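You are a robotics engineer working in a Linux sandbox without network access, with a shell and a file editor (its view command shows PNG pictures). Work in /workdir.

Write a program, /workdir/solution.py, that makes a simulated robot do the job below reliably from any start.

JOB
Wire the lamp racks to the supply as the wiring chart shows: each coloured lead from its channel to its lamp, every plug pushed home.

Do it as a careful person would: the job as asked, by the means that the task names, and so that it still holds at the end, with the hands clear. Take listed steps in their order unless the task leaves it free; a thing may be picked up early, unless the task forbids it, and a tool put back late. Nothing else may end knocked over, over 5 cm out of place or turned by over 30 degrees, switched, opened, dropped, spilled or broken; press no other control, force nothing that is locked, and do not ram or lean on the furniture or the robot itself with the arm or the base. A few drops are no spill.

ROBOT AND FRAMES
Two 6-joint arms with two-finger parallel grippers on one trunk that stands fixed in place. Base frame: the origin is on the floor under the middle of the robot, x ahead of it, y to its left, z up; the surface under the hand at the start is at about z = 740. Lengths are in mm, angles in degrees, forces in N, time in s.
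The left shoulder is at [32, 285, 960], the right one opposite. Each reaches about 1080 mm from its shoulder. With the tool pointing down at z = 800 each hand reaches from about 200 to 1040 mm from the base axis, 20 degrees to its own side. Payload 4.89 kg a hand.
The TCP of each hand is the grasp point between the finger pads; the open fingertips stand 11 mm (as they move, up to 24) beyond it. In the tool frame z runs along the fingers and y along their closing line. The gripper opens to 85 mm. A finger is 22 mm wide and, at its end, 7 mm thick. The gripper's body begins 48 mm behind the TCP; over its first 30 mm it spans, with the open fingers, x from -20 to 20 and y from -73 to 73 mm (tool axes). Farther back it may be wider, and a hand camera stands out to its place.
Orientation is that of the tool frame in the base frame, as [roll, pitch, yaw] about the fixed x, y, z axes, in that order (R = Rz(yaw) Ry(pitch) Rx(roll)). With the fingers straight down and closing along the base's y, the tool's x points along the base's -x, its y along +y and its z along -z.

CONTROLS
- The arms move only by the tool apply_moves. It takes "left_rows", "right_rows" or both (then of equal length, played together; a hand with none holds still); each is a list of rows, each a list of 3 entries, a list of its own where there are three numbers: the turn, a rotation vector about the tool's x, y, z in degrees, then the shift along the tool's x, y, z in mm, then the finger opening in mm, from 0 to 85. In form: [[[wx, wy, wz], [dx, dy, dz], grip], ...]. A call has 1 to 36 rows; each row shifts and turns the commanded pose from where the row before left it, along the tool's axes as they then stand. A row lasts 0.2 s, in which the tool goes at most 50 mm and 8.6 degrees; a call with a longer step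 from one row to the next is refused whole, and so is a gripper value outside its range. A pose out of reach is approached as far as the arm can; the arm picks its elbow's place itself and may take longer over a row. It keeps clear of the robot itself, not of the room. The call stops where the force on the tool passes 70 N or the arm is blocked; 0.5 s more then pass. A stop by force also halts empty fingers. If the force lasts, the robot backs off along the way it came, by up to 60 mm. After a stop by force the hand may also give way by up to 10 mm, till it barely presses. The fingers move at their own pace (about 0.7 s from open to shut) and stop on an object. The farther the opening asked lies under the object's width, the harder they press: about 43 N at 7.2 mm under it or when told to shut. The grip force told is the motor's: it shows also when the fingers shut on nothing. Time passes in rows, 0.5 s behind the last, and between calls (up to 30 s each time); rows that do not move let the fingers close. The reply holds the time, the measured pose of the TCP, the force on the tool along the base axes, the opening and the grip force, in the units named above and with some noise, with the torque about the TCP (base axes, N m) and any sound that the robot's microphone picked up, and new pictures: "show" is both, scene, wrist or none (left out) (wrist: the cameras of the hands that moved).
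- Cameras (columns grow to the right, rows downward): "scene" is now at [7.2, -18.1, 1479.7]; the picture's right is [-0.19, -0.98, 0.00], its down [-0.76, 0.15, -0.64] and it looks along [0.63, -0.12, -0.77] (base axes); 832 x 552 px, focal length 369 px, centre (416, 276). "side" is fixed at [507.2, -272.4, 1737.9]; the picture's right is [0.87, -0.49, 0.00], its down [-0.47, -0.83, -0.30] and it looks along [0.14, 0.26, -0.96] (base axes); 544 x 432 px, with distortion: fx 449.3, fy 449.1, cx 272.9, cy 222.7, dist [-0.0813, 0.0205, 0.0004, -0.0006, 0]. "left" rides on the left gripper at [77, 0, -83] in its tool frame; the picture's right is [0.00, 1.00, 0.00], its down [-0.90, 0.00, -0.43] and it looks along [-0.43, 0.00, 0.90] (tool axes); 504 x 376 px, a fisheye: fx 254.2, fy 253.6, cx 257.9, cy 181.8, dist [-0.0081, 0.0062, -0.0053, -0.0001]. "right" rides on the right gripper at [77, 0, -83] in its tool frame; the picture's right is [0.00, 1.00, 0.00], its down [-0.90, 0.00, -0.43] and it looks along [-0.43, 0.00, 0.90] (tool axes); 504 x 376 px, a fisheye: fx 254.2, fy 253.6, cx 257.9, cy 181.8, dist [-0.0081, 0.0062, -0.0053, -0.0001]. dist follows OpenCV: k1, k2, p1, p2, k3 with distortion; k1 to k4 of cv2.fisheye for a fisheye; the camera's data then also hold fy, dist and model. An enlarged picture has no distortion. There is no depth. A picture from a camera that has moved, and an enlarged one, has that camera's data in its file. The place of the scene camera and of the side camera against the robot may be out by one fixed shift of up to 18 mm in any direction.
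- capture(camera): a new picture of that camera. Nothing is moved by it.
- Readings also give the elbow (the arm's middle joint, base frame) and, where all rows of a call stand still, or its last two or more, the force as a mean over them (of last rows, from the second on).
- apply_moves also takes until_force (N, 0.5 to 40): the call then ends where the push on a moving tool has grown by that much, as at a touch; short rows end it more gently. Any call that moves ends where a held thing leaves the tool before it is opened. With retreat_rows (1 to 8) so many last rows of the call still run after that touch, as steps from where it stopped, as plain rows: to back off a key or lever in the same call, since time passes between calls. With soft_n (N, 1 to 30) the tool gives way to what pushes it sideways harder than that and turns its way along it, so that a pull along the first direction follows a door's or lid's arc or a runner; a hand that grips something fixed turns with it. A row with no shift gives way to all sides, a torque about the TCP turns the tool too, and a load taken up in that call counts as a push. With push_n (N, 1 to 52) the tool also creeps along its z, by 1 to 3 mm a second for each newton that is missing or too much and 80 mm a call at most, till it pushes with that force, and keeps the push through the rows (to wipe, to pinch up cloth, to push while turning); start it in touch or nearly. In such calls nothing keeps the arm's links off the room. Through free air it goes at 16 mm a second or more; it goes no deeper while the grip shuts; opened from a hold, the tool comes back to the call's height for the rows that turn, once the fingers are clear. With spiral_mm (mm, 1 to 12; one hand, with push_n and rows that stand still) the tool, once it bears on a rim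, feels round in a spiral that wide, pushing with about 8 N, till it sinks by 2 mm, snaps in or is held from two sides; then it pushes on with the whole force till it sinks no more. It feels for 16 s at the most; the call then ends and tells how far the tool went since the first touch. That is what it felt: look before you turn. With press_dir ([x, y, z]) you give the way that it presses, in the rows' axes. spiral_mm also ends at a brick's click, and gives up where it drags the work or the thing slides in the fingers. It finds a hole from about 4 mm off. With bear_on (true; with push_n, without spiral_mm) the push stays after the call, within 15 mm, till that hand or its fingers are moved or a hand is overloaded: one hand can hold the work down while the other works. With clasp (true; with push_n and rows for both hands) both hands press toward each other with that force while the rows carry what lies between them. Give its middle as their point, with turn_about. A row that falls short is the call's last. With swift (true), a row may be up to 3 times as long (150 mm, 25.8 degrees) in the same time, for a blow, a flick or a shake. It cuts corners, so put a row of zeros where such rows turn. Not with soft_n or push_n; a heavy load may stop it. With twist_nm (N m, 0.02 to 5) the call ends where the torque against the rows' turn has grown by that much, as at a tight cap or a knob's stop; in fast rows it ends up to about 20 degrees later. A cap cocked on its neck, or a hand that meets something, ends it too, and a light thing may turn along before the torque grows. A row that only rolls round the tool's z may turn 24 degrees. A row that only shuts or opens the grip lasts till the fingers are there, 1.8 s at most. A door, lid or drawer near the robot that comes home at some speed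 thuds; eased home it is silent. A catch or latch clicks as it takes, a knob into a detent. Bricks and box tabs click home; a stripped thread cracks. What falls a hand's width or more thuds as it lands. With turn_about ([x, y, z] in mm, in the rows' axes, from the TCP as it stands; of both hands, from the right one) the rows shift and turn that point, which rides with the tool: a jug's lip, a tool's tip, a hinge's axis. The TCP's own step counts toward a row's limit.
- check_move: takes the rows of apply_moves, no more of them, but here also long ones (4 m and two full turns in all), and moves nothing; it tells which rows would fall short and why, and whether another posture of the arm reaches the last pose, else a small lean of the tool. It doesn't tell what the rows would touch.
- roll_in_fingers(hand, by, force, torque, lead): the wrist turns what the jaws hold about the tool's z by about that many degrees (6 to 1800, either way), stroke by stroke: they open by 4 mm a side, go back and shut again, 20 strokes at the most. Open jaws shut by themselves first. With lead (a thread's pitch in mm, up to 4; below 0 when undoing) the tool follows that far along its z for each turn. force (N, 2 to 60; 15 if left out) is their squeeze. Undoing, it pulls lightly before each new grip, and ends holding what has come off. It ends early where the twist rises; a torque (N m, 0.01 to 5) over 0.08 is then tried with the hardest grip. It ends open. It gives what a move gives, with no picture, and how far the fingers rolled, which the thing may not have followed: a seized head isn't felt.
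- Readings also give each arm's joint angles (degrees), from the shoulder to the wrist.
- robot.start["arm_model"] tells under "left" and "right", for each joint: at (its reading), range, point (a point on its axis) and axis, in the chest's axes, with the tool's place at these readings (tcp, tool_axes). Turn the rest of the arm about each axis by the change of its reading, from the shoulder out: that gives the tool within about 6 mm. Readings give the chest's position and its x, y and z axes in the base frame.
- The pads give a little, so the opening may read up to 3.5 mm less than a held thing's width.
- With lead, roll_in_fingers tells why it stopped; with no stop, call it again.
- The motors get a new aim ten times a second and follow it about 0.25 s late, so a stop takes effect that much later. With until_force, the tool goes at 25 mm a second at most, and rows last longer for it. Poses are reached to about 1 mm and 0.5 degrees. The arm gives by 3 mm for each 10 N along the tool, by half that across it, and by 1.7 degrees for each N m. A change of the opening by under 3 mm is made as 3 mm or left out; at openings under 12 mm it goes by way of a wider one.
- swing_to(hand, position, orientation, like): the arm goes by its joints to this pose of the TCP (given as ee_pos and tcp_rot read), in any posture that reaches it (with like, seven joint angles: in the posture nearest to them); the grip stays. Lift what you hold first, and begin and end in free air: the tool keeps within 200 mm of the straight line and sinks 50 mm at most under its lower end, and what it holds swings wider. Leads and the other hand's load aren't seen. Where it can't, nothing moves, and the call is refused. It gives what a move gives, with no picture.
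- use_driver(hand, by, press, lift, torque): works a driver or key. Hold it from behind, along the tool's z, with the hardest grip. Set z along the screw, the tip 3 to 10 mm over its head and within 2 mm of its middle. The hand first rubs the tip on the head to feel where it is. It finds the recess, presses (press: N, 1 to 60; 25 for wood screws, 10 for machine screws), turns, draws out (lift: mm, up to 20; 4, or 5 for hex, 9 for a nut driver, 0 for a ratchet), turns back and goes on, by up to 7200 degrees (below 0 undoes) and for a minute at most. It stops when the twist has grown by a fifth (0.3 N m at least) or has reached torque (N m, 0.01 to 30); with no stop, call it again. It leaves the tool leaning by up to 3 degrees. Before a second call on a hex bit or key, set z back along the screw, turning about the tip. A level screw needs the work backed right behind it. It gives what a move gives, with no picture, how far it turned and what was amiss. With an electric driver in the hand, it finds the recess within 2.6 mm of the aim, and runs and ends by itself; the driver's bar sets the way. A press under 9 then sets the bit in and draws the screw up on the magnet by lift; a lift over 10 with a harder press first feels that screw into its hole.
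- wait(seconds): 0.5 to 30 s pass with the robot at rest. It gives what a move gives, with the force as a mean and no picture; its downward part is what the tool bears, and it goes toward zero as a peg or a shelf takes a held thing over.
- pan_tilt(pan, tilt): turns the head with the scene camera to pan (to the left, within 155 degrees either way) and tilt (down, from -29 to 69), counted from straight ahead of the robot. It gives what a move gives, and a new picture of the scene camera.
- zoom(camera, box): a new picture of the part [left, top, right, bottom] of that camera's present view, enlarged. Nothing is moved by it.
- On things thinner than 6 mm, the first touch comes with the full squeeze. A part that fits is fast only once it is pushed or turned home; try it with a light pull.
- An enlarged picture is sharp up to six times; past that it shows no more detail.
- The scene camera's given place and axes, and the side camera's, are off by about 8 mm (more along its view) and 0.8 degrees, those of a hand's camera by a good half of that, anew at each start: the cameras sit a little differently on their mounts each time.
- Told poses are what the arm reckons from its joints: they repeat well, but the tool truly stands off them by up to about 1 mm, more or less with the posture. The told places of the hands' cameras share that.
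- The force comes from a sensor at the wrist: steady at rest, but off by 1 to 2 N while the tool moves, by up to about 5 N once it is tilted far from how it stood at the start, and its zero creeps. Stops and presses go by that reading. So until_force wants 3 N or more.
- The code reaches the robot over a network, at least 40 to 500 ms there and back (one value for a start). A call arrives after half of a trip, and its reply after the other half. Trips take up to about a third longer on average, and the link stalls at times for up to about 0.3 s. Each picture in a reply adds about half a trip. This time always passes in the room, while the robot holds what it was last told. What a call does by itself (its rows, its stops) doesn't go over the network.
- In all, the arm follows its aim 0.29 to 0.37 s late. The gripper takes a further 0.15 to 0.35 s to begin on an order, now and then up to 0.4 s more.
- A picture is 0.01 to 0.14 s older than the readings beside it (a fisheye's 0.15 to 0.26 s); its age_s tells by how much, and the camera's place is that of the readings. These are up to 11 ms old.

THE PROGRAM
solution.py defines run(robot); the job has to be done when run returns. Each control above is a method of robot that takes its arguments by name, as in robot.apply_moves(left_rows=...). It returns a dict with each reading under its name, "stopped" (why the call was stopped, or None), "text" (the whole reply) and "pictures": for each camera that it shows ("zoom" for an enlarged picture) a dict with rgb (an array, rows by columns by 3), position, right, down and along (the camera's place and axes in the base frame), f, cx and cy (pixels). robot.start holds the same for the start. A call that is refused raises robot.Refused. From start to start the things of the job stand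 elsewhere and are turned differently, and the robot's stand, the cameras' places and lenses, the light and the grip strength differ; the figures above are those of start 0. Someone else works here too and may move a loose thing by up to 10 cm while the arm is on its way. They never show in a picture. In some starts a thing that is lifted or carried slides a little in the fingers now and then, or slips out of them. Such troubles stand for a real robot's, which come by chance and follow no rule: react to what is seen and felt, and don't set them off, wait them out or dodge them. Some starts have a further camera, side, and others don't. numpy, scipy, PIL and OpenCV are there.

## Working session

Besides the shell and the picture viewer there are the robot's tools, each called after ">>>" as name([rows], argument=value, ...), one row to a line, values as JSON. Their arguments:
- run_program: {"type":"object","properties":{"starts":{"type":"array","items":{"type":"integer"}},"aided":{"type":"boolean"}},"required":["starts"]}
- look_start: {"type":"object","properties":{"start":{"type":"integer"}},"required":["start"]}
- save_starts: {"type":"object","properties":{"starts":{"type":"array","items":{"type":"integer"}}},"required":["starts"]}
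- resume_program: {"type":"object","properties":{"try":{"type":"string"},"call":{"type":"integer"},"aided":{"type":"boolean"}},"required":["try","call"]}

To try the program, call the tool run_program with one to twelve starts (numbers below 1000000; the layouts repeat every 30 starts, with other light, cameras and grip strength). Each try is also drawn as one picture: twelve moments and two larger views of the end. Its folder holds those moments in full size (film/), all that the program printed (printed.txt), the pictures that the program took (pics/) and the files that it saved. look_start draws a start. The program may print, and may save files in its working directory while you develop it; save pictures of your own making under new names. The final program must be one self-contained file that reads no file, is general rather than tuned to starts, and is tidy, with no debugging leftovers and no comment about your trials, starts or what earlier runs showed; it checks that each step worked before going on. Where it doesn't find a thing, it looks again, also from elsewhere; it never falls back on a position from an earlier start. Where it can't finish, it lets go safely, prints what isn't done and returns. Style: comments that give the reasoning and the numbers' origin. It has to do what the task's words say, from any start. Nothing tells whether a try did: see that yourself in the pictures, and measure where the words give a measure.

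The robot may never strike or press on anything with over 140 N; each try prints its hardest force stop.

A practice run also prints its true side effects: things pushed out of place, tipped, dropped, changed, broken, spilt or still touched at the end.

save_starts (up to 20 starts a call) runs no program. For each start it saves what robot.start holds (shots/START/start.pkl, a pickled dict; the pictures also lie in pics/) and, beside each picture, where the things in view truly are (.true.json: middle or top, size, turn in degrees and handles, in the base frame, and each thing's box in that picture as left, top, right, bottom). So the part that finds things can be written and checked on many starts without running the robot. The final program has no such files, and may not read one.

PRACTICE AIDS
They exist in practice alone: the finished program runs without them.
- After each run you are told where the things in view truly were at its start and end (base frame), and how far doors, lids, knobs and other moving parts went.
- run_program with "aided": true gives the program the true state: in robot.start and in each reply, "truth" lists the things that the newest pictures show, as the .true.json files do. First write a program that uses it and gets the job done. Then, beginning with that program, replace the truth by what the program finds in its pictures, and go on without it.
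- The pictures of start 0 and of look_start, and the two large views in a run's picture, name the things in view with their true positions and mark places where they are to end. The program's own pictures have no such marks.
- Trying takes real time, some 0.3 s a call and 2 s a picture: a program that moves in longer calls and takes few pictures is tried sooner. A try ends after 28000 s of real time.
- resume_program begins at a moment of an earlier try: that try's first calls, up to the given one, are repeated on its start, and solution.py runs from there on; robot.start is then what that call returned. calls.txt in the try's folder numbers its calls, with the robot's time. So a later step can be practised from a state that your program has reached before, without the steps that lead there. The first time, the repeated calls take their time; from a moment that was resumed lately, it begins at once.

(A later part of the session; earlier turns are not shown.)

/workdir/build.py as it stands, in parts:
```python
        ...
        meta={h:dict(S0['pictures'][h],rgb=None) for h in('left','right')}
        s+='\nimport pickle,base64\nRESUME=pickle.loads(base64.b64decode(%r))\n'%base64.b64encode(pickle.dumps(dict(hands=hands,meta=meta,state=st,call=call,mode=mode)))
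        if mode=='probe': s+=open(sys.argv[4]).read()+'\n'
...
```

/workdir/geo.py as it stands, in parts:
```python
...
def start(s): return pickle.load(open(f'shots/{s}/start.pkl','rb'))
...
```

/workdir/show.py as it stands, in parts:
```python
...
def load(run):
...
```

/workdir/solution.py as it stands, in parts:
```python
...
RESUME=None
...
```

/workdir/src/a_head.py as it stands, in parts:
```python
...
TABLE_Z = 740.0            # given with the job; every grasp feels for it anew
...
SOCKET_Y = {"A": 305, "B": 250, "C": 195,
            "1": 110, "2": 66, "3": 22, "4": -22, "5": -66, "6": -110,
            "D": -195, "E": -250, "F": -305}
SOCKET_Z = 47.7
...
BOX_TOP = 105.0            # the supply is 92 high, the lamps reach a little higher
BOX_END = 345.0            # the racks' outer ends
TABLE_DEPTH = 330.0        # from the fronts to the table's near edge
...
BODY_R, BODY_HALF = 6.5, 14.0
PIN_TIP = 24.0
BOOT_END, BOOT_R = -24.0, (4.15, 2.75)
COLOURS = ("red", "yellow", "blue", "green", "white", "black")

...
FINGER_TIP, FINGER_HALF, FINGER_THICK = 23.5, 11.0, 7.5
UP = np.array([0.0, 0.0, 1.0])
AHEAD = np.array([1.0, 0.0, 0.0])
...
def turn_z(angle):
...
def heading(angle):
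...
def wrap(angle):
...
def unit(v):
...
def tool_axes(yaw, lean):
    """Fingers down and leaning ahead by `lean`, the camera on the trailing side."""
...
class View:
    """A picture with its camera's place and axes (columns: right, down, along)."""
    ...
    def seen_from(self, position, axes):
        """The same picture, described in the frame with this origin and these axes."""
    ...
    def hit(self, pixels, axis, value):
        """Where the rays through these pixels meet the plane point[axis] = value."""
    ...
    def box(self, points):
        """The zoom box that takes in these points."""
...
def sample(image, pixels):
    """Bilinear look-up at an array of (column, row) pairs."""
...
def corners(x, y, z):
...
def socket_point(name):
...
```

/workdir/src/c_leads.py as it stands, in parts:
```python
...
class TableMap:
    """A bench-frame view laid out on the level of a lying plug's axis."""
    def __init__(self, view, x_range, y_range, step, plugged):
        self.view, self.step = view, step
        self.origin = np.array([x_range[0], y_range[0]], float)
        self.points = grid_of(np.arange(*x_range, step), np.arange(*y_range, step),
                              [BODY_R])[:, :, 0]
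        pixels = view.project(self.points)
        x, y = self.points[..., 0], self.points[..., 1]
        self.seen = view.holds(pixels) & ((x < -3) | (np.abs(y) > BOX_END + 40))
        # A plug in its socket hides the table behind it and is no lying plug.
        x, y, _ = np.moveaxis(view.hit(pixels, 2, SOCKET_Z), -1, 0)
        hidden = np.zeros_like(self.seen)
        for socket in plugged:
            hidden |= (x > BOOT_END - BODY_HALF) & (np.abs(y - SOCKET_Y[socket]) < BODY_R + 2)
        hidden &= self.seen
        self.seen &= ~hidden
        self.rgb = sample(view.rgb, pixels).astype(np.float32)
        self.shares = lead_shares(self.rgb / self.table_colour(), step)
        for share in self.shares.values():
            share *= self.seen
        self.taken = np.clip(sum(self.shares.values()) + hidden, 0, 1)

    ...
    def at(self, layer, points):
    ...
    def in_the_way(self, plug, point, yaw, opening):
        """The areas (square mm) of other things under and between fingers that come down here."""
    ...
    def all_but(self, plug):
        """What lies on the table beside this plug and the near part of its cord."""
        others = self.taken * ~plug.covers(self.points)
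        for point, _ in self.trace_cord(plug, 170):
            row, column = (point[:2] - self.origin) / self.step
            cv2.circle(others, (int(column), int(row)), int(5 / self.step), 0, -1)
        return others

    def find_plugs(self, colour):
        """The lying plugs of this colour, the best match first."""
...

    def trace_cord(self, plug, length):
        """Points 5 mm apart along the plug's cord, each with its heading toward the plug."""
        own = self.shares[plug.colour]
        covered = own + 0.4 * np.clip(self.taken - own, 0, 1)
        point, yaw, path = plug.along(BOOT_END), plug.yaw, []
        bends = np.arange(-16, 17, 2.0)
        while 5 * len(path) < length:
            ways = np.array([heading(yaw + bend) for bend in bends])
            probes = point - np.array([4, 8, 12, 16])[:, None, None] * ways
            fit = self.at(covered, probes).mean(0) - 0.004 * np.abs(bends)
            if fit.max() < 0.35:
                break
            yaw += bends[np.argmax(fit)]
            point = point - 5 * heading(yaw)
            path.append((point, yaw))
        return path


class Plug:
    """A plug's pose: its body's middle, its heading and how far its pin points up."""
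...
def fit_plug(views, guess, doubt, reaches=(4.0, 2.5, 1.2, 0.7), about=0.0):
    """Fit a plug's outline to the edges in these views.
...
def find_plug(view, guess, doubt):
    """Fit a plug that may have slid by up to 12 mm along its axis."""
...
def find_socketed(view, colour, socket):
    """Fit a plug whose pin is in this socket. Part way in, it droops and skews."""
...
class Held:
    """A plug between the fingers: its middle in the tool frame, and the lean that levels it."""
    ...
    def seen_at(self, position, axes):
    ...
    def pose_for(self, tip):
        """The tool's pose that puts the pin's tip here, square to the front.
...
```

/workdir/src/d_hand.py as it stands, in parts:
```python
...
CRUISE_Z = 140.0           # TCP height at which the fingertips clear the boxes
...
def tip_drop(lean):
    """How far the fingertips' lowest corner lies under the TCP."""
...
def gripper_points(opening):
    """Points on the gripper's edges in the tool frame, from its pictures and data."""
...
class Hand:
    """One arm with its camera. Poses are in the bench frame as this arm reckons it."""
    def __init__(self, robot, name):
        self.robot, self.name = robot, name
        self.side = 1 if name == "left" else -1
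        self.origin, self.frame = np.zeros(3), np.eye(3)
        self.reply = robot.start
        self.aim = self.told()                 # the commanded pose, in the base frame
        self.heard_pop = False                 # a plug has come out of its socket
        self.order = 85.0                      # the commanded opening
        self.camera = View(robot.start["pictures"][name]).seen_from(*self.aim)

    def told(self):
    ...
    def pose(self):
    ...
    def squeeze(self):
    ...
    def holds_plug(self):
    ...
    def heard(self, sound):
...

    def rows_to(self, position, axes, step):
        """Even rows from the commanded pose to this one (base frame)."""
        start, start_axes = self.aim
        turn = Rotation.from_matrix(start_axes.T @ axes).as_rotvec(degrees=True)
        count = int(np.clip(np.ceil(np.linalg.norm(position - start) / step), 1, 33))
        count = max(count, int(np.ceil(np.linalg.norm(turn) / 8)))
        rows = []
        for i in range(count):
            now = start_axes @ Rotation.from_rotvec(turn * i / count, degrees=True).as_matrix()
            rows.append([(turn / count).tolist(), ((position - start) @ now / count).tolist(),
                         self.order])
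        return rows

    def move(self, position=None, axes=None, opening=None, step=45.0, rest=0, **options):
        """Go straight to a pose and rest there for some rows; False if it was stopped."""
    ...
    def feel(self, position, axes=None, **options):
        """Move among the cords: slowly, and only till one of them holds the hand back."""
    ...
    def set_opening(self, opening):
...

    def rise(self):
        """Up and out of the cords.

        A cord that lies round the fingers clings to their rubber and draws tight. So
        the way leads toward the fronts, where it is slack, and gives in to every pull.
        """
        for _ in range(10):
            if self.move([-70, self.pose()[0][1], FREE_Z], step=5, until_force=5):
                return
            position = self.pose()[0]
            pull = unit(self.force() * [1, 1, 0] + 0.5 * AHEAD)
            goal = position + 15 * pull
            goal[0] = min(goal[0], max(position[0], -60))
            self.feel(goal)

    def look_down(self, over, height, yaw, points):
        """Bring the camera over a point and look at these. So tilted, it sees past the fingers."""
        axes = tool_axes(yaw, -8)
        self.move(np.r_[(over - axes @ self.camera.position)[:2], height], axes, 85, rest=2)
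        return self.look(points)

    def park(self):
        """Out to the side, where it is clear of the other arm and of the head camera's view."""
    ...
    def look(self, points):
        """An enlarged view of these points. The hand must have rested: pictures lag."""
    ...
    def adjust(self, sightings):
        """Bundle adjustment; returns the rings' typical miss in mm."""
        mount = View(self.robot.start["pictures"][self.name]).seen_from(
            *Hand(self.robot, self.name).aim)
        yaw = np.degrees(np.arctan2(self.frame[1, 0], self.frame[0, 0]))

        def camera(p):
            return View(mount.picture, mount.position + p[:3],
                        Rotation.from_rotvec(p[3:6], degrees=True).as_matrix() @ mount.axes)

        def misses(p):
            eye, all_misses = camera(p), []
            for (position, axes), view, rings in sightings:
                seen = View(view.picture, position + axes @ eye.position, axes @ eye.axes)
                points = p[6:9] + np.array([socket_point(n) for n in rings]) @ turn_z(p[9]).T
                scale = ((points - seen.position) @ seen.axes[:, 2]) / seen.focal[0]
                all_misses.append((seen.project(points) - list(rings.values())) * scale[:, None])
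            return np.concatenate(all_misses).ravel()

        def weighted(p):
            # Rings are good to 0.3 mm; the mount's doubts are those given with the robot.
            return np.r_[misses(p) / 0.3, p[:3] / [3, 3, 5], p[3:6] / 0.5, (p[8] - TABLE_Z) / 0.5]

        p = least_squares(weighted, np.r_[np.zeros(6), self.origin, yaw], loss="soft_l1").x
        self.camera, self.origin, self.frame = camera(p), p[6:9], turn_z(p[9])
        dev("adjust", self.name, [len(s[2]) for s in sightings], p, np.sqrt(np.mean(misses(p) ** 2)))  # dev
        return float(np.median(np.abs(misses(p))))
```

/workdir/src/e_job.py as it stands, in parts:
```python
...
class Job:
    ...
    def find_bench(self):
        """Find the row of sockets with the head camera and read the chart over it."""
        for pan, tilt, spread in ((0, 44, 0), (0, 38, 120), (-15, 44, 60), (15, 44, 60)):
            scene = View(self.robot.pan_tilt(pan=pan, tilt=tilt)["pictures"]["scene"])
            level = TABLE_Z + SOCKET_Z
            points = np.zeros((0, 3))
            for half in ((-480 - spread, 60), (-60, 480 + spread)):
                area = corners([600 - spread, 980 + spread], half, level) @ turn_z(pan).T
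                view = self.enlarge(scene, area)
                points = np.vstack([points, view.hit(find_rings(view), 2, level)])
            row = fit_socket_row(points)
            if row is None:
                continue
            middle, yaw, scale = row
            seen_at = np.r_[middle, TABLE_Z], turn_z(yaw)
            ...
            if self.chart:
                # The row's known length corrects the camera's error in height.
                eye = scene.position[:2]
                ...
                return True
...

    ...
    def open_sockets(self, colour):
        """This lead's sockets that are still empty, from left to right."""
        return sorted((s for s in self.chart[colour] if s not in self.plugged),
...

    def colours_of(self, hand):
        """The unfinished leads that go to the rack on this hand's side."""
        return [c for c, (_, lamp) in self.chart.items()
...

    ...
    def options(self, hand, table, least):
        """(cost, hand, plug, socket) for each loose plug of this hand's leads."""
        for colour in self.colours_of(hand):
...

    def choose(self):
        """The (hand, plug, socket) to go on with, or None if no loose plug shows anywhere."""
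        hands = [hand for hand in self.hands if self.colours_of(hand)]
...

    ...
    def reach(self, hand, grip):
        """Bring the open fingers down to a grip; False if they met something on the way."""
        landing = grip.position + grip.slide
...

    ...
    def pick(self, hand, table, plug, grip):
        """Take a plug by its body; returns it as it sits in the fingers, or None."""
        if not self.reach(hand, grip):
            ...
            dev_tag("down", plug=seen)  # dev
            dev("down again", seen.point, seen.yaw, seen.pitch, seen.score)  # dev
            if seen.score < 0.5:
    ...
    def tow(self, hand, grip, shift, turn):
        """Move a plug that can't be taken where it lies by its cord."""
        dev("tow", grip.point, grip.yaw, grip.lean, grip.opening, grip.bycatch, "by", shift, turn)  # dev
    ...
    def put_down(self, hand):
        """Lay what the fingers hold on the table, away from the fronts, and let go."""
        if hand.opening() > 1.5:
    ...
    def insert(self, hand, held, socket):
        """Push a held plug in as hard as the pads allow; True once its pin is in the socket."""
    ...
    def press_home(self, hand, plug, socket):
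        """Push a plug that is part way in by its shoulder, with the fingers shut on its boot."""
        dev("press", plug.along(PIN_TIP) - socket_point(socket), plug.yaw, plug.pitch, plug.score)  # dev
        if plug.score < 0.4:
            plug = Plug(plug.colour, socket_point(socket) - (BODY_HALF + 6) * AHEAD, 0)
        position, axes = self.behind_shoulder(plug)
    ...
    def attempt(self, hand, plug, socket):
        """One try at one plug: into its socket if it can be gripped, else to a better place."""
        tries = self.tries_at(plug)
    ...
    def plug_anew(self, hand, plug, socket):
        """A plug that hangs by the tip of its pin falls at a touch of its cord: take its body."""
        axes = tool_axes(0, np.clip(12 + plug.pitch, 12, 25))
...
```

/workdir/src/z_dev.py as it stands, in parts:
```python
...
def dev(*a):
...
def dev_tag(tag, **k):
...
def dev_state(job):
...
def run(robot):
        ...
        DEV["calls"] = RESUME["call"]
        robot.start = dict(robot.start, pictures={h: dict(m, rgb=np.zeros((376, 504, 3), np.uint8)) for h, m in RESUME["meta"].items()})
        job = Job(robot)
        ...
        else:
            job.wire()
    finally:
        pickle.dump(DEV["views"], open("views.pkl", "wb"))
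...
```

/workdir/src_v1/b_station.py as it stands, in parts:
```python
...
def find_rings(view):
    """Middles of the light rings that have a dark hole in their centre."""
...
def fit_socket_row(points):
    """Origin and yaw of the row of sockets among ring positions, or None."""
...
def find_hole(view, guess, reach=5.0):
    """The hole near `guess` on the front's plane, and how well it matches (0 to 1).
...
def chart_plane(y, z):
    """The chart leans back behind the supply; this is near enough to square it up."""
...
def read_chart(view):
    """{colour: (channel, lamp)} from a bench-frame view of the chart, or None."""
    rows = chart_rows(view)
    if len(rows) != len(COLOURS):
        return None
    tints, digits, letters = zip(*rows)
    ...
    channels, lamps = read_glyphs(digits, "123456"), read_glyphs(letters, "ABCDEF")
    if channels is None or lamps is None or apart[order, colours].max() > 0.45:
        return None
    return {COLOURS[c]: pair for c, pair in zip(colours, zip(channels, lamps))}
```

```bash
cd /workdir && cp -r src src_v2 && cat > src/e_grips.py <<'E'
# ------------------------------------------------------------ planning a grip

PLUG_OPENING, CORD_OPENING, SOCKET_OPENING = 20.0, 15.0, 24.0
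WRIST_TURN = 125.0         # the last joint has 175 either way, and the shoulder uses up to 45

# Holds on a plug's body: (lean, the pads' middle behind the body's middle, cost). 12 degrees
# of lean keep the knuckles off the front when the plug is home. More lean, or a hold farther
# back, gets the fingers behind the plugs in the sockets, but leaves less body between the pads.
HOLDS = ((12, 4, 0), (22, 4, 10), (12, 10, 12), (22, 9, 25), (12, 15, 30))


class Grip:
    """A way to take hold: the fingers come down `run_in` ahead of `point`, then slide to it."""

    def __init__(self, point, yaw, lean, opening, run_in=0.0):
        self.point, self.yaw, self.lean = point, yaw, lean
        self.opening, self.run_in = opening, run_in
        self.axes = tool_axes(yaw, lean)
        depth = (tip_drop(lean) - point[2]) / np.cos(np.radians(lean))
        self.position = point - depth * self.axes[:, 2]      # the fingertips touch the table
        self.slide = run_in * heading(yaw)
        self.cost = 0.0                        # in square mm of things under the fingers
        self.bycatch = 0.0                     # the area of other leads between the jaws

    def is_clear(self, plugged):
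        """Whether the gripper keeps 3 mm off the boxes and off the plugs in their sockets."""
        body = self.position + gripper_points(self.opening) @ self.axes.T
        for points, lowest in ((body + self.slide, 0), (body, SOCKET_Z - BODY_R - 2)):
            x, y, z = points.T
            if np.any((x > -3) & (np.abs(y) < BOX_END + 3) & (z < BOX_TOP)):
                return False
            level = (x > BOOT_END - BODY_HALF - 3) & (z > lowest) & (z < SOCKET_Z + BODY_R + 2)
            if any(np.any(level & (np.abs(y - SOCKET_Y[s]) < BODY_R + 3)) for s in plugged):
                return False
        return abs(self.yaw) < WRIST_TURN


def plug_grips(table, plug):
    """The ways to take a plug by its body, the best first.

    Where things lie close beside it, the fingers come down farther along and plough them aside.
    """
    grips = []
    for lean, behind, cost in HOLDS:
        point = plug.along(-behind)
        crowding = sum(table.in_the_way(plug, point, plug.yaw, PLUG_OPENING))
        for run_in in (0, -15, -25, -35, -45, 15, 25, 35):
            grip = Grip(point, plug.yaw, lean, PLUG_OPENING, run_in)
            if grip.is_clear(table.plugged):
                landing = sum(table.in_the_way(plug, point + grip.slide, plug.yaw, PLUG_OPENING))
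                grip.cost = cost + landing + 0.1 * crowding + 0.4 * abs(run_in)
                grips.append(grip)
    return sorted(grips, key=lambda grip: grip.cost)


def cord_grips(table, plug):
    """The ways to take a lead by its boot or cord, the best first."""
    grips = []
    spots = [(plug.along(BOOT_END), plug.yaw)] + table.trace_cord(plug)[1::2]
    for number, (point, yaw) in enumerate(spots):
        yaw = (yaw + 90) % 180 - 90
        # Near the fronts the wide gripper only fits if it is turned and leans toward them.
        for skew, lean, room in product((0, np.clip(-yaw, -30, 30)), (0, 22), (0, 12)):
            opening = CORD_OPENING + room + 2 * FINGER_HALF * abs(np.tan(np.radians(skew)))
            grip = Grip(np.r_[point[:2], CORD_R], yaw + skew, lean, opening)
            if grip.is_clear(table.plugged) and point[0] > 30 - TABLE_DEPTH:
                under, grip.bycatch = table.in_the_way(plug, point, grip.yaw, opening)
                grip.cost = under + 0.3 * (grip.bycatch + abs(skew) + lean + room) + 4 * number
                grips.append(grip)
    return sorted(grips, key=lambda grip: grip.cost)


def tows(table, plug, grip, inward):
    """(cost, shift, turn) of the short moves by the cord that may free a plug for a grip.

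    `inward` points to the lead's other end if that is plugged in, and is zero if not.
    """
    others = table.all_but(plug)
    turn = -np.sign(plug.yaw) * 45 * (abs(plug.yaw) > 70)
    fingers = corners(np.arange(-14, 15, 2), np.arange(-19, 20, 2), 0)
    plans = [(1000, -40 * AHEAD, 0)]
    for way, length in product(range(0, 360, 20), (30, 50, 70)):
        shift = length * heading(way)
        end = Grip(grip.point + shift, grip.yaw + turn, grip.lean, CORD_OPENING)
        if not end.is_clear(table.plugged) or end.point[0] < 50 - TABLE_DEPTH:
            continue
        # The cord's spring takes back about a third of the way.
        point = grip.point + 0.65 * shift + turn_z(turn) @ (plug.point - grip.point)
        swept = grip.point + np.linspace(0, 1, 8)[:, None, None] * shift + 0.6 * fingers
        cost = (300 * table.at(others, point + fingers @ turn_z(plug.yaw + turn).T).mean()
                + 150 * table.at(others, swept).mean() + 0.3 * length
                # A cord pulls its plug better than it pushes it, and resists a tighter bend.
                + 0.3 * shift @ plug.axis + max(shift @ inward, 0)
                # A plugged-in cord that is caught as well only gives sideways.
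                + (grip.bycatch > 25) * abs(shift @ heading(grip.yaw))
                # 85 mm from the fronts the gripper fits in any direction.
                + 2 * max(point[0] + 85, 0) + 2 * max(abs(point[1]) - BOX_END, 0))
        plans.append((cost, shift, turn))
    return plans


E
git mv 2>/dev/null; mv src/e_job.py src/f_job.py
cat > src/f_job.py <<'E'
# -------------------------------------------------------------------- the job

PATIENCE = 16              # tries in a row that may bring no further plug in

# Where a hand's camera looks for loose plugs: x, y to the hand's own side, the TCP's height.
# The first place shows the hand's whole half; the others see round what hides a plug.
VIEWPOINTS = ((-168, 170, 260), (-130, 300, 200), (-130, 30, 200), (-110, 170, 200),
              (-240, 260, 220), (-240, 60, 220), (-168, -100, 260))


class Job:
    def __init__(self, robot):
        self.robot = robot
        self.hands = [Hand(robot, "left"), Hand(robot, "right")]
        self.chart = {}                        # colour: (channel, lamp)
        self.plugged = {}                      # socket: colour, for each pin in a socket
        self.home = set()                      # the sockets whose plugs were last seen home
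        self.presses = Counter()               # socket: how often a check found its plug out
        self.tries = []                        # (colour, place) of each try at a loose plug
        self.missed = set()                    # the colours whose last grip came to nothing
        self.chance = np.random.default_rng(0)

    def make_way(self, hand=None):
        for other in self.hands:
            if other is not hand:
                other.park()

    # ---- finding the bench

    def enlarge(self, scene, points):
        return View(self.robot.zoom(camera="scene", box=scene.box(points))["pictures"]["zoom"])

    def find_bench(self, pan, tilt, spread):
        """Find the row of sockets with the head camera and read the chart over it."""
        self.make_way()
        scene = View(self.robot.pan_tilt(pan=pan, tilt=tilt)["pictures"]["scene"])
        level = TABLE_Z + SOCKET_Z
        points = np.zeros((0, 3))
        # All that the arms reach, in two halves so that the rings come out large enough.
        for half in ((-480 - spread, 60), (-60, 480 + spread)):
            area = corners([600 - spread, 980 + spread], half, level) @ turn_z(pan).T
            view = self.enlarge(scene, area)
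            points = np.vstack([points, view.hit(find_rings(view), 2, level)])
        row = fit_socket_row(points)
        if row is None:
            return False
        middle, yaw, scale = row
        origin, frame = np.r_[middle, TABLE_Z], turn_z(yaw)
        area = chart_plane(*np.meshgrid([-230.0, 230.0], [40.0, 400.0])).reshape(-1, 3)
        view = self.enlarge(scene, origin + area @ frame.T)
        self.chart = read_chart(view.seen_from(origin, frame))
        # The row's known length corrects the camera's error in height.
        eye = scene.position[:2]
        for hand in self.hands:
            hand.origin, hand.frame = np.r_[eye + (middle - eye) / scale, TABLE_Z], frame
        return bool(self.chart)

    def calibrate(self, hand):
        self.make_way(hand)
        return hand.calibrate()

    def get_bearings(self):
        return any(self.find_bench(*gaze) and all(self.calibrate(hand) for hand in self.hands)
                   for gaze in ((0, 44, 0), (0, 38, 120), (-15, 44, 60), (15, 44, 60), (0, 50, 30)))

    # ---- choosing a plug

    def open_sockets(self, colour):
        """This lead's sockets that are still empty, from left to right."""
        return sorted((s for s in self.chart[colour] if s not in self.plugged),
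                      key=lambda s: -SOCKET_Y[s])

    def colours_of(self, hand):
        """The unfinished leads that go to the rack on this hand's side."""
        return [colour for colour, (_, lamp) in self.chart.items()
                if SOCKET_Y[lamp] * hand.side > 0 and self.open_sockets(colour)]

    def tries_at(self, plug):
        return sum(colour == plug.colour and np.linalg.norm(place - plug.point) < 20
                   for colour, place in self.tries)

    def survey(self, hand, viewpoint):
        x, y, height = np.multiply(viewpoint, [1, hand.side, 1])
        self.make_way(hand)
        area = corners([20 - TABLE_DEPTH, 10], [y - height, y + height], 0)
        view = hand.look_down(np.array([x, y, 0]), height, 0, area)
        dev_tag("over")  # dev
        return TableMap(view, (15 - TABLE_DEPTH, 0), (y - 300, y + 300), 1.0, self.plugged)

    def options(self, hand, table, least):
        """(cost, hand, plug, socket) for each loose plug of this hand's leads."""
        for colour in self.colours_of(hand):
            sockets = self.open_sockets(colour)
            plugs = sorted((p for p in table.find_plugs(colour) if p.score > least),
                           key=lambda p: 0.05 * self.tries_at(p) - p.score)[:len(sockets)]
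            # Left plug to left socket, so that the lead doesn't cross itself.
            for plug, socket in zip(sorted(plugs, key=lambda p: -p.point[1]), sockets):
                grips = plug_grips(table, plug)
                cost = 4 * min(grips[0].cost if grips else np.inf, 100) + 150 * self.tries_at(plug)
                # Leads near the fronts go first, before others are plugged in over them.
                cost -= max(p.point[0] for p in plugs)
                if len(sockets) == 1:
                    cost -= 700
                else:
                    # A lead is a springy U, and its other plug trails behind. Drawn away
                    # from that plug, the U opens and leaves it lying within reach.
                    outward = 1 if socket == sockets[0] else -1
                    cost += 2 * np.clip(70 - outward * (SOCKET_Y[socket] - plug.point[1]), 0, 100)
                dev("  option", colour, socket, plug.point[:2], round(plug.yaw), plug.score, (round(grips[0].cost), grips[0].lean, grips[0].run_in) if grips else None, round(cost))  # dev
                yield cost, hand, plug, socket

    def choose(self):
        """The (hand, plug, socket) to go on with, or None if no loose plug shows anywhere."""
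        hands = [hand for hand in self.hands if self.colours_of(hand)]
        hands.sort(key=lambda hand: min(len(self.open_sockets(c)) for c in self.colours_of(hand)))
        options = []
        for number, viewpoint in enumerate(VIEWPOINTS):
            for hand in hands:
                table = self.survey(hand, viewpoint)
                options += self.options(hand, table, 0.65 if number else 0.75)
                # Only the second plug of a lead costs less than nothing.
                if any(cost < 0 for cost, *_ in options):
                    break
            # A plug that has stood up to many tries may be a false one: look further.
            if any(self.tries_at(plug) < 4 + 3 * number for _, _, plug, _ in options):
                break
        if not options:
            return None
        _, hand, plug, socket = min(options, key=lambda option: option[0])
        if hand.overreach(plug.point) > 0:
            way = plug.point, socket_point(socket)
            hand = min(self.hands, key=lambda hand: max(map(hand.overreach, way)))
        return hand, plug, socket

    # ---- taking hold

    def examine(self, hand, plug, wide):
        """Look straight down on a plug and its cord: the table there, and the plug or None."""
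        span = ([-200, 50], [-110, 110]) if wide else ([-125, 50], [-65, 65])
        area = plug.point + corners(*span, 0) @ turn_z(plug.yaw).T
        view = hand.look_down(plug.along(-50 if wide else -35), CRUISE_Z + 30 * wide,
                              np.clip(plug.yaw, -100, 100), area)
        table = TableMap(view, *zip(area.min(0)[:2], area.max(0)[:2]), 0.5, self.plugged)
        # Which end is the pin is decided here, by fitting the plug both ways round.
        fits = [fit_plug([view], Plug(p.colour, p.point, wrap(p.yaw + turn)),
                         (2, 2, 0.3, 4, 0.5), (1.5, 0.8))
                for p in table.find_plugs(plug.colour) for turn in (0, 180)
                if np.linalg.norm(p.point - plug.point) < 20]
        found = max((p for p in fits if p.score > 0.5), default=None,
                    key=lambda p: p.score - 0.01 * np.linalg.norm(p.point - plug.point))
        dev_tag("close", plug=found)  # dev
        dev("close", *((found.point, found.yaw, [round(p.score, 2) for p in fits]) if found else ()))  # dev
        return table, found

    def reach(self, hand, grip):
        """Bring the open fingers down to a grip; False if they met something on the way."""
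        landing = grip.position + grip.slide
        # Down to 62 mm over the table the fingertips are above all cords.
        if not (hand.move(np.r_[landing[:2], CRUISE_Z], grip.axes, grip.opening, rest=1)
                and hand.move(landing + 62 * UP, grip.axes, step=30)):
            return False
        high = hand.touch_down(landing, grip.axes)
        dev("touch", high, "lean", grip.lean, "run_in", grip.run_in, "cost", grip.cost)  # dev
        # The table is felt within 1.5 mm of its place; a cord under a finger adds 4.
        if high > 2.5:
            return False
        hand.move(landing + (high + 0.5) * UP, grip.axes, rest=0 if grip.run_in else 2)
        return not grip.run_in or hand.shift(-grip.slide, step=4, rest=2, until_force=6)

    def pick(self, hand, table, plug, grip):
        """Take a plug by its body; returns it as it sits in the fingers, or None."""
        if not self.reach(hand, grip):
            return None
        view = hand.look(plug.point + corners([-35, 35], [-22, 22], 0) @ turn_z(plug.yaw).T)
        seen = fit_plug([table.view, view], plug, (2, 2, 2, 3, 5), (2.0, 1.2, 0.7))
        dev_tag("down", plug=seen)  # dev
        dev("down", seen.point, seen.yaw, seen.pitch, seen.score)  # dev
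        if seen.score < 0.75:
            # The plug may have been shoved, and then only the new view counts.
            seen = find_plug(view, plug, (3, 3, 0.5, 8, 1))
            dev_tag("down", plug=seen)  # dev
            dev("down again", seen.point, seen.yaw, seen.pitch, seen.score)  # dev
            if seen.score < 0.5:
                return None
            along = heading(grip.yaw)
            hand.shift((seen.point - plug.point) @ along * along, step=3, until_force=6)
        opening = hand.set_opening(0)
        dev("grip", opening, hand.squeeze())  # dev
        # A cord caught beside the plug shows in the opening.
        return Held(seen, *hand.pose()) if abs(opening - 2 * BODY_R) < 0.8 else None

    def withdraw(self, hand, grip):
        """Let go and leave; fingers that slid in under the sockets first slide out again."""
        hand.set_opening(grip.opening + 2)
        position = hand.pose()[0]
        if grip.run_in < 0 and position[2] < grip.position[2] + 5:
            hand.feel(np.r_[(grip.position + grip.slide)[:2], position[2] + 1])
        hand.rise()

    def tow(self, hand, grip, shift, turn):
        """Move a plug that can't be taken where it lies by its cord."""
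        dev("tow", grip.point, grip.yaw, grip.lean, grip.opening, grip.bycatch, "by", shift, turn)  # dev
        if self.reach(hand, grip) and hand.set_opening(0) > CORD_R - 0.5:
            hand.feel(hand.pose()[0] + shift + 3 * UP, turn_z(turn) @ grip.axes)
        dev("towed", hand.opening())  # dev
        self.withdraw(hand, grip)

    def carry(self, hand, held, grip, socket):
        """Bring the pin 10 mm before its hole; False if the lead snagged or the plug was lost."""
        before, axes = held.pose_for(socket_point(socket) - 10 * AHEAD)
        out = hand.pose()[0] + 2 * UP + (grip.slide if grip.run_in < 0 else 0)
        # The way leads over the plugged-in cords, and so far from the fronts
        # that a plug which slips out can be taken up again.
        high = before[2] + 28
        path = [(np.r_[min(out[0], -75), out[1], high], grip.axes),
                (np.r_[-80, before[1], high], axes)]
        if grip.run_in < 0:
            path.insert(0, (out, grip.axes))
        return (all(hand.feel(*pose) for pose in path) and hand.feel(before, axes, rest=2)
                and hand.holds_plug())

    def put_down(self, hand):
        """Lay what the fingers hold on the table, away from the fronts, and let go."""
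        if CORD_R < hand.opening() < 2 * BODY_R + 5:
            position, axes = hand.pose()
            hand.feel(np.r_[min(position[0], -100), position[1:]])
            hand.touch_down(np.r_[hand.pose()[0][:2], FINGER_TIP + 6], axes)
        self.let_go(hand)

    def let_go(self, hand):
        hand.set_opening(PLUG_OPENING)
        hand.rise()

    def attempt(self, hand, plug, socket):
        """One try at one plug: into its socket if it can be gripped, else to a better place."""
        tries = self.tries_at(plug)
        self.tries.append((plug.colour, plug.point))

        def doubt():
            # What came to nothing here before is not just repeated.
            return 6 * tries * self.chance.normal()

        for wide in (False, True):
            table, found = self.examine(hand, plug, wide)
            # A plug that showed from the side may be covered from straight above.
            if found is None and not (table.at(table.taken, plug.along([-9, 0, 9])).min() > 0.5
                                      and (plug.score > 0.8 or tries)):
                continue
            target = found or plug
            grips, pulls = plug_grips(table, target), cord_grips(table, target)
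            dev("grips", [(round(g.cost), g.lean, g.run_in) for g in grips[:4]], "tows", [round(g.cost) for g in pulls[:3]], "tries", tries)  # dev
            # 70 is a cord that lies right across under a finger.
            if pulls and (not grips or grips[0].cost > max(70, pulls[0].cost)
                          or tries and plug.colour in self.missed):
                self.missed.discard(plug.colour)
                grip = min(pulls, key=lambda grip: grip.cost + doubt())
                mates = [SOCKET_Y[s] for s in self.chart[plug.colour] if s in self.plugged]
                inward = np.array([0, np.sign(mates[0] - plug.point[1]) if mates else 0, 0])
                plan = min(tows(table, target, grip, inward), key=lambda plan: plan[0] + doubt())
                return self.tow(hand, grip, *plan[1:])
            if grips:
                self.missed.add(plug.colour)
                grip = min(grips, key=lambda grip: grip.cost + doubt())
                held = self.pick(hand, table, target, grip)
                if held is None:
                    return self.withdraw(hand, grip)
                if not self.carry(hand, held, grip, socket):
                    return self.put_down(hand)
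                return self.plug_in(hand, held, socket)

    # ---- plugging in

    def look_at_socket(self, hand, socket):
        return hand.look(socket_point(socket) + corners([-70, 5], [-20, 20], [0, 10]))

    def see_held(self, hand, held, socket):
        """The plug as it now sits in the fingers, and its hole, by the hand's camera."""
        guess = held.seen_at(*hand.pose())
        view = self.look_at_socket(hand, socket)
        plug = find_plug(view, guess, (2, 1, 1, 1, 3))
        hole, match = find_hole(view, socket_point(socket))
        dev_tag("before", plug=plug, guess=guess)  # dev
        dev("before", held.point, "moved", plug.point - guess.point, plug.yaw, plug.pitch, plug.score, "hole", hole - socket_point(socket), match)  # dev
        return (Held(plug, *hand.pose(), centred=False) if plug.score > 0.4 else held,
                hole if match > 0.6 else socket_point(socket))

    def plug_in(self, hand, held, socket):
        """Push a plug that is held before its socket home, or else lay it down again."""
        # The camera tells the hole's y well and its height less so; under the push the
        # hand sinks by about a millimetre.
        for lift in (0.5, 1.5, -0.7):
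            held, hole = self.see_held(hand, held, socket)
            hand.move(*held.pose_for([-3, hole[1], SOCKET_Z + lift]), step=3)
            position = hand.pose()[0]  # dev
            # A plug slides between the pads at 0.8 of their squeeze. The way is the gap,
            # the pin's length, 2 mm to spare and the arm's give of 0.3 mm a newton.
            force = float(np.clip(0.7 * hand.squeeze(), 12, 30))
            hand.shift((15 + 0.3 * force) * AHEAD, step=1.0, until_force=force)
            dev("pushed", force, hand.pose()[0] - position, hand.force(), hand.heard("snap"))  # dev
            if not hand.heard("snap"):
                hand.move(rest=2)
                held, _ = self.see_held(hand, held, socket)
                if not hand.holds_plug():
                    break
                dev("stalled", held.seen_at(*hand.pose()).along(PIN_TIP) - socket_point(socket))  # dev
                # A pin that has found its hole meets the spring 5 mm down.
                if held.seen_at(*hand.pose()).along(PIN_TIP)[0] < 2:
                    hand.move(*held.pose_for(socket_point(socket) - 10 * AHEAD), step=3, rest=2)
                    continue
                hand.move(opening=SOCKET_OPENING, rest=3)
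                plug = find_socketed(self.look_at_socket(hand, socket), held.colour, socket)
                dev_tag("press", plug=plug)  # dev
                self.press_home(hand, plug, socket)
            self.plugged[socket] = held.colour
            self.missed.discard(held.colour)
            return self.let_go(hand)
        self.put_down(hand)

    def press_home(self, hand, plug, socket):
        """Push a plug that is part way in by its shoulder, with the fingers shut on its boot.

        That takes any force, where the friction on its body may not do for a stiff socket.
        """
        dev("press", plug.along(PIN_TIP) - socket_point(socket), plug.yaw, plug.pitch, plug.score)  # dev
        if plug.score < 0.4:
            plug = Plug(plug.colour, socket_point(socket) - (BODY_HALF + 5) * AHEAD, 0)
        shoulder, axes = plug.along(-BODY_HALF), tool_axes(0, 5)
        position = shoulder - (FINGER_HALF + 3) * AHEAD - axes @ [0, 0, FINGER_TIP - 9]
        if hand.pose()[0][2] > BOX_TOP:
            hand.move(np.r_[position[:2], CRUISE_Z], axes, SOCKET_OPENING, rest=1)
        # Shut on the boot, the fingers read about 8. They lift the plug straight, then push.
        if (hand.feel(position, axes) and 5 < hand.set_opening(0) < 11
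                and hand.shift((socket_point(socket) - shoulder) * [0, 1, 1] + 0.5 * UP, step=2)):
            hand.shift(30 * AHEAD, step=1.0, until_force=40)
            dev("pressed", hand.pose()[0], hand.force(), hand.heard("snap"))  # dev

    def plug_in_anew(self, hand, plug, socket):
        """A plug that hangs by the tip of its pin falls at a touch of its cord: take its body."""
        axes = tool_axes(0, np.clip(12 + plug.pitch, 12, 25))
        position = plug.along(-4) - axes @ [0, 0, FINGER_TIP - 6]
        hand.move(np.r_[position[:2], CRUISE_Z], axes, SOCKET_OPENING + 2, rest=1)
        if hand.feel(position, axes):
            hand.set_opening(0)
        if not hand.holds_plug():
            return self.let_go(hand)
        held = Held(plug, *hand.pose())
        del self.plugged[socket]
        hand.feel(*held.pose_for(socket_point(socket) - 10 * AHEAD), rest=2)
        self.plug_in(hand, held, socket)

    # ---- checking

    def check(self, hand, view, socket):
        """Note a plug that is home or has fallen out; True if it stood out and was pressed."""
        plug = find_socketed(view, self.plugged[socket], socket)
        gap = -plug.along(BODY_HALF)[0] if plug.score > 0.5 else np.inf
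        dev("check", socket, gap, round(plug.yaw), round(plug.pitch), plug.score, "hole", find_hole(view, socket_point(socket))[1])  # dev
        # The gap is seen to about 1 mm; a plug that has not snapped in stands 3 to 8 mm out.
        if gap < (2.2 if self.presses[socket] else 1.5):
            self.home.add(socket)
        elif find_hole(view, socket_point(socket))[1] > 0.8:
            del self.plugged[socket]
        elif self.presses[socket] < 4:
            self.presses[socket] += 1
            if 3.5 < gap < np.inf:
                self.plug_in_anew(hand, plug, socket)
            else:
                self.press_home(hand, plug, socket)
                self.let_go(hand)
            return True
        return False

    def inspect(self):
        """Look at every plug in a socket, again and again till none has to be pressed."""
        pressed = True
        while pressed:
            self.home, pressed = set(), False
            for hand, group in zip(np.repeat(self.hands, 2), ("ABC", "123", "456", "DEF")):
                if self.plugged.keys() & set(group):
                    self.make_way(hand)
                    middle = socket_point(group[1])
                    # Turned outward, the wrist stays nearer the shoulder and off the chart.
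                    view = hand.look_down(middle - 65 * AHEAD, CRUISE_Z, 35 * hand.side,
                                          middle + corners([-50, 5], [-68, 68], 0))
                    dev_tag("check")  # dev
                    pressed |= any(self.check(hand, view, s) for s in group if s in self.plugged)
        for hand in self.hands:
            hand.heard_pop = False

    def wire(self):
        """Plug in what is loose till all is in and checked, or nothing comes of it any more."""
        most, fruitless = 0, 0
        while fruitless < PATIENCE:
            dev_state(self)  # dev
            if len(self.plugged) == len(SOCKET_Y) or any(hand.heard_pop for hand in self.hands):
                self.inspect()
                if len(self.plugged) == len(SOCKET_Y):
                    return
            choice = self.choose()
            if choice is None:
                # The plug that shows nowhere may be in its socket, or another may have left its own.
                fruitless += PATIENCE // 2
                continue
            dev("=====", choice[1].colour, choice[2])  # dev
            self.make_way(choice[0])
            self.attempt(*choice)
            fruitless = 0 if len(self.plugged) > most else fruitless + 1
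            most = max(most, len(self.plugged))
        self.inspect()

    def shortfalls(self):
        if not self.chart:
            return ["the sockets or the wiring chart could not be made out"]
        return [f"the {colour} lead is not {'home' if socket in self.plugged else 'plugged in'}"
                f" at {socket}" for colour, sockets in self.chart.items()
                for socket in sockets if socket not in self.home]


def run(robot):
    job = Job(robot)
    try:
        if job.get_bearings():
            job.wire()
    except robot.Refused as refusal:
        print("The robot refused a move:", refusal)
        for hand in job.hands:
            if hand.pose()[0][2] < CRUISE_Z - 10:
                job.put_down(hand)
    job.make_way()
    shortfalls = job.shortfalls()
    print("Not done: " + "; ".join(shortfalls) if shortfalls else "All twelve plugs are home.")
E
python3 - <<'E'
s=open('/workdir/src/f_job.py').read()
s=s.replace('''                # The plug that shows nowhere may be in its socket, or another may have left its own.
                fruitless += PATIENCE // 2
''','''                fruitless += PATIENCE // 2     # one more round of looks, then give up
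''')
open('/workdir/src/f_job.py','w').write(s)
s=open('/workdir/src/a_head.py').read()
s=s.replace("COLOURS = (","CORD_R = 2.0\nCOLOURS = (")
open('/workdir/src/a_head.py','w').write(s)
s=open('/workdir/src/b_station.py').read()
s=s.replace('from a bench-frame view of the chart, or None."""','from a bench-frame view of the chart; empty if in doubt."""')
s=s.replace('''    if len(rows) != len(COLOURS):
        return None''','''    if len(rows) != len(COLOURS):
        return {}''').replace('''apart[order, colours].max() > 0.45:
        return None''','''apart[order, colours].max() > 0.45:
        return {}''')
open('/workdir/src/b_station.py','w').write(s)
s=open('/workdir/src/c_leads.py').read()
s=s.replace("self.view, self.step = view, step","self.view, self.step, self.plugged = view, step, plugged")
s=s.replace("self.trace_cord(plug, 170)","self.trace_cord(plug)").replace("def trace_cord(self, plug, length):","def trace_cord(self, plug, length=170):")
s=s.replace('''            if fit.max() < 0.35:
                break''','''            if fit.max() < 0.35 or self.at(self.inside, point[None])[0] < 0.5:
                break''')
s=s.replace('''        self.rgb = sample(view.rgb, pixels)''','''        self.inside = np.pad(np.ones(np.subtract(self.seen.shape, 2), np.float32), 1)
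        self.rgb = sample(view.rgb, pixels)''')
open('/workdir/src/c_leads.py','w').write(s)
s=open('/workdir/src/d_hand.py').read()
s=s.replace('''STILL = ''','''ARM_REACH = 890.0          # from the shoulder's axis, fingers down; the elbow is straight at 905
STILL = ''')
s=s.replace('''        self.camera = View(robot.start["pictures"][name]).seen_from(*self.aim)
''','''        self.mount = self.camera = View(robot.start["pictures"][name]).seen_from(*self.aim)
        self.shoulder = np.array(robot.start["arm_model"][name]["point"][0], float)
''')
s=s.replace('''        mount = View(self.robot.start["pictures"][self.name]).seen_from(
            *Hand(self.robot, self.name).aim)
''','''        mount = self.mount
''')
s=s.replace('''    def rows_to(self''','''    def from_shoulder(self, point):
        return (point - (self.shoulder - self.origin) @ self.frame) * [1, 1, 0]

    def overreach(self, point):
        return np.linalg.norm(self.from_shoulder(point)) - ARM_REACH

    def rows_to(self''')
s=s.replace('''        self.move(np.r_[(over - axes @ self.camera.position)[:2], height], axes, 85, rest=2)
''','''        position = np.r_[(over - axes @ self.camera.position)[:2], height]
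        # The tilt costs 35 mm of reach. What is out of reach is seen a little from the side.
        position -= max(self.overreach(position) + 35, 0) * unit(self.from_shoulder(position))
        self.move(position, axes, 85, rest=2)
''')
s=s.replace('''    def rise(self):''','''    def touch_down(self, position, axes):
        """Go down till the fingers touch; returns how far over `position` that was."""
        if self.move(position + 7 * UP, axes, step=5, until_force=5):
            self.move(position - 4 * UP, axes, step=0.8, until_force=3)
        return self.pose()[0][2] - position[2]

    def rise(self):''')
open('/workdir/src/d_hand.py','w').write(s)
s=open('/workdir/src/z_dev.py').read()
s=s.replace("robot.start = dict(robot.start, pictures=","robot.start = dict(robot.start, arm_model=RESUME['arm_model'], pictures=")
s=s.replace("            job.wire()\n","            job.wire(); print(job.shortfalls())\n")
open('/workdir/src/z_dev.py','w').write(s)
s=open('/workdir/build.py').read()
s=s.replace("dict(hands=hands,","dict(arm_model=S0['arm_model'],hands=hands,")
open('/workdir/build.py','w').write(s)
E
sed -i 's/"%s"//' sm.py; python3 build.py; python3 -m pyflakes solution.py 2>/dev/null | head; cat > t8.py <<'E'
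# offline smoke test of the planner on saved close views
import sys,time
exec(open('show.py').read().split("if __name__")[0])
exec(''.join(l for n in('d_hand','e_grips') for l in open(f'src/{n}.py') if not l.rstrip().endswith('# dev')))
for run,calls,pl in(('runs/018_start1',(195,210,225,341,356),'6EF52C4'),('runs/018_start4',(102,117),'A12'),('runs/016_start15',(375,384,394),'AC123456DEF')):
  for d in load(run):
    if d['call'] in calls:
        p=Plug(**d['plug']); area=p.point+corners([-125,50],[-65,65],0)@turn_z(p.yaw).T; t0=time.time()
        t=TableMap(d['view'],*zip(area.min(0)[:2],area.max(0)[:2]),.5,pl)
        g=plug_grips(t,p); c=cord_grips(t,p); w=min(tows(t,p,c[0],np.array([0,1 if 'start1'==run[9:] else -1,0])),key=lambda x:x[0])
        print(d['call'],p.point.round(),round(p.yaw),[(round(x.cost),x.lean,round(np.linalg.norm(x.point-p.point)),x.run_in) for x in g[:2]],[(round(x.cost),x.point[:2].round(),round(x.yaw),x.lean,round(x.opening),x.bycatch) for x in c[:1]],w[1].round(),round(time.time()-t0,2))
E
python3 t8.py
```

```text
1424 lines
195 [ -23. -223.    6.] 2 [] [(7, array([ -47., -224.]), 2, 22, 15, 0.0)] [-70.   0.   0.] 0.13
210 [ -23. -233.    6.] -24 [] [(7, array([ -45., -223.]), -24, 22, 15, 0.0)] [-66.  24.   0.] 0.14
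225 [ -41. -233.    6.] -27 [(12, 12, 10, 0), (16, 22, 4, -15)] [(7, array([ -62., -222.]), -27, 22, 15, 0.0)] [-66.  24.   0.] 0.14
341 [ -36. -229.    6.] -24 [(30, 12, 15, 0), (31, 22, 9, -15)] [(7, array([ -58., -219.]), -24, 22, 15, 0.0)] [-70.   0.   0.] 0.13
356 [ -51. -241.    6.] -30 [(23, 12, 4, -25), (24, 12, 4, -35)] [(4, array([ -80., -224.]), -30, 0, 15, 0.0)] [-54.  45.   0.] 0.13
102 [-44. 327.   6.] 48 [] [(53, array([-72., 294.]), 22, 0, 28, 119.0)] [-66.  24.   0.] 0.13
117 [-69. 326.   6.] 50 [(35, 22, 9, 0), (109, 22, 9, -15)] [(47, array([-85., 308.]), 50, 0, 15, 0.0)] [-30.   0.   0.] 0.13
375 [-17. 248.   6.] 46 [] [(66, array([-64., 191.]), 14, 0, 28, 122.0)] [-66.  24.   0.] 0.14
384 [-19. 234.   6.] 39 [] [(60, array([-64., 190.]), 17, 0, 28, 117.0)] [-66.  24.   0.] 0.13
394 [-20. 226.   6.] 31 [] [(58, array([-64., 194.]), 13, 0, 28, 122.0)] [-66.  24.   0.] 0.13
```

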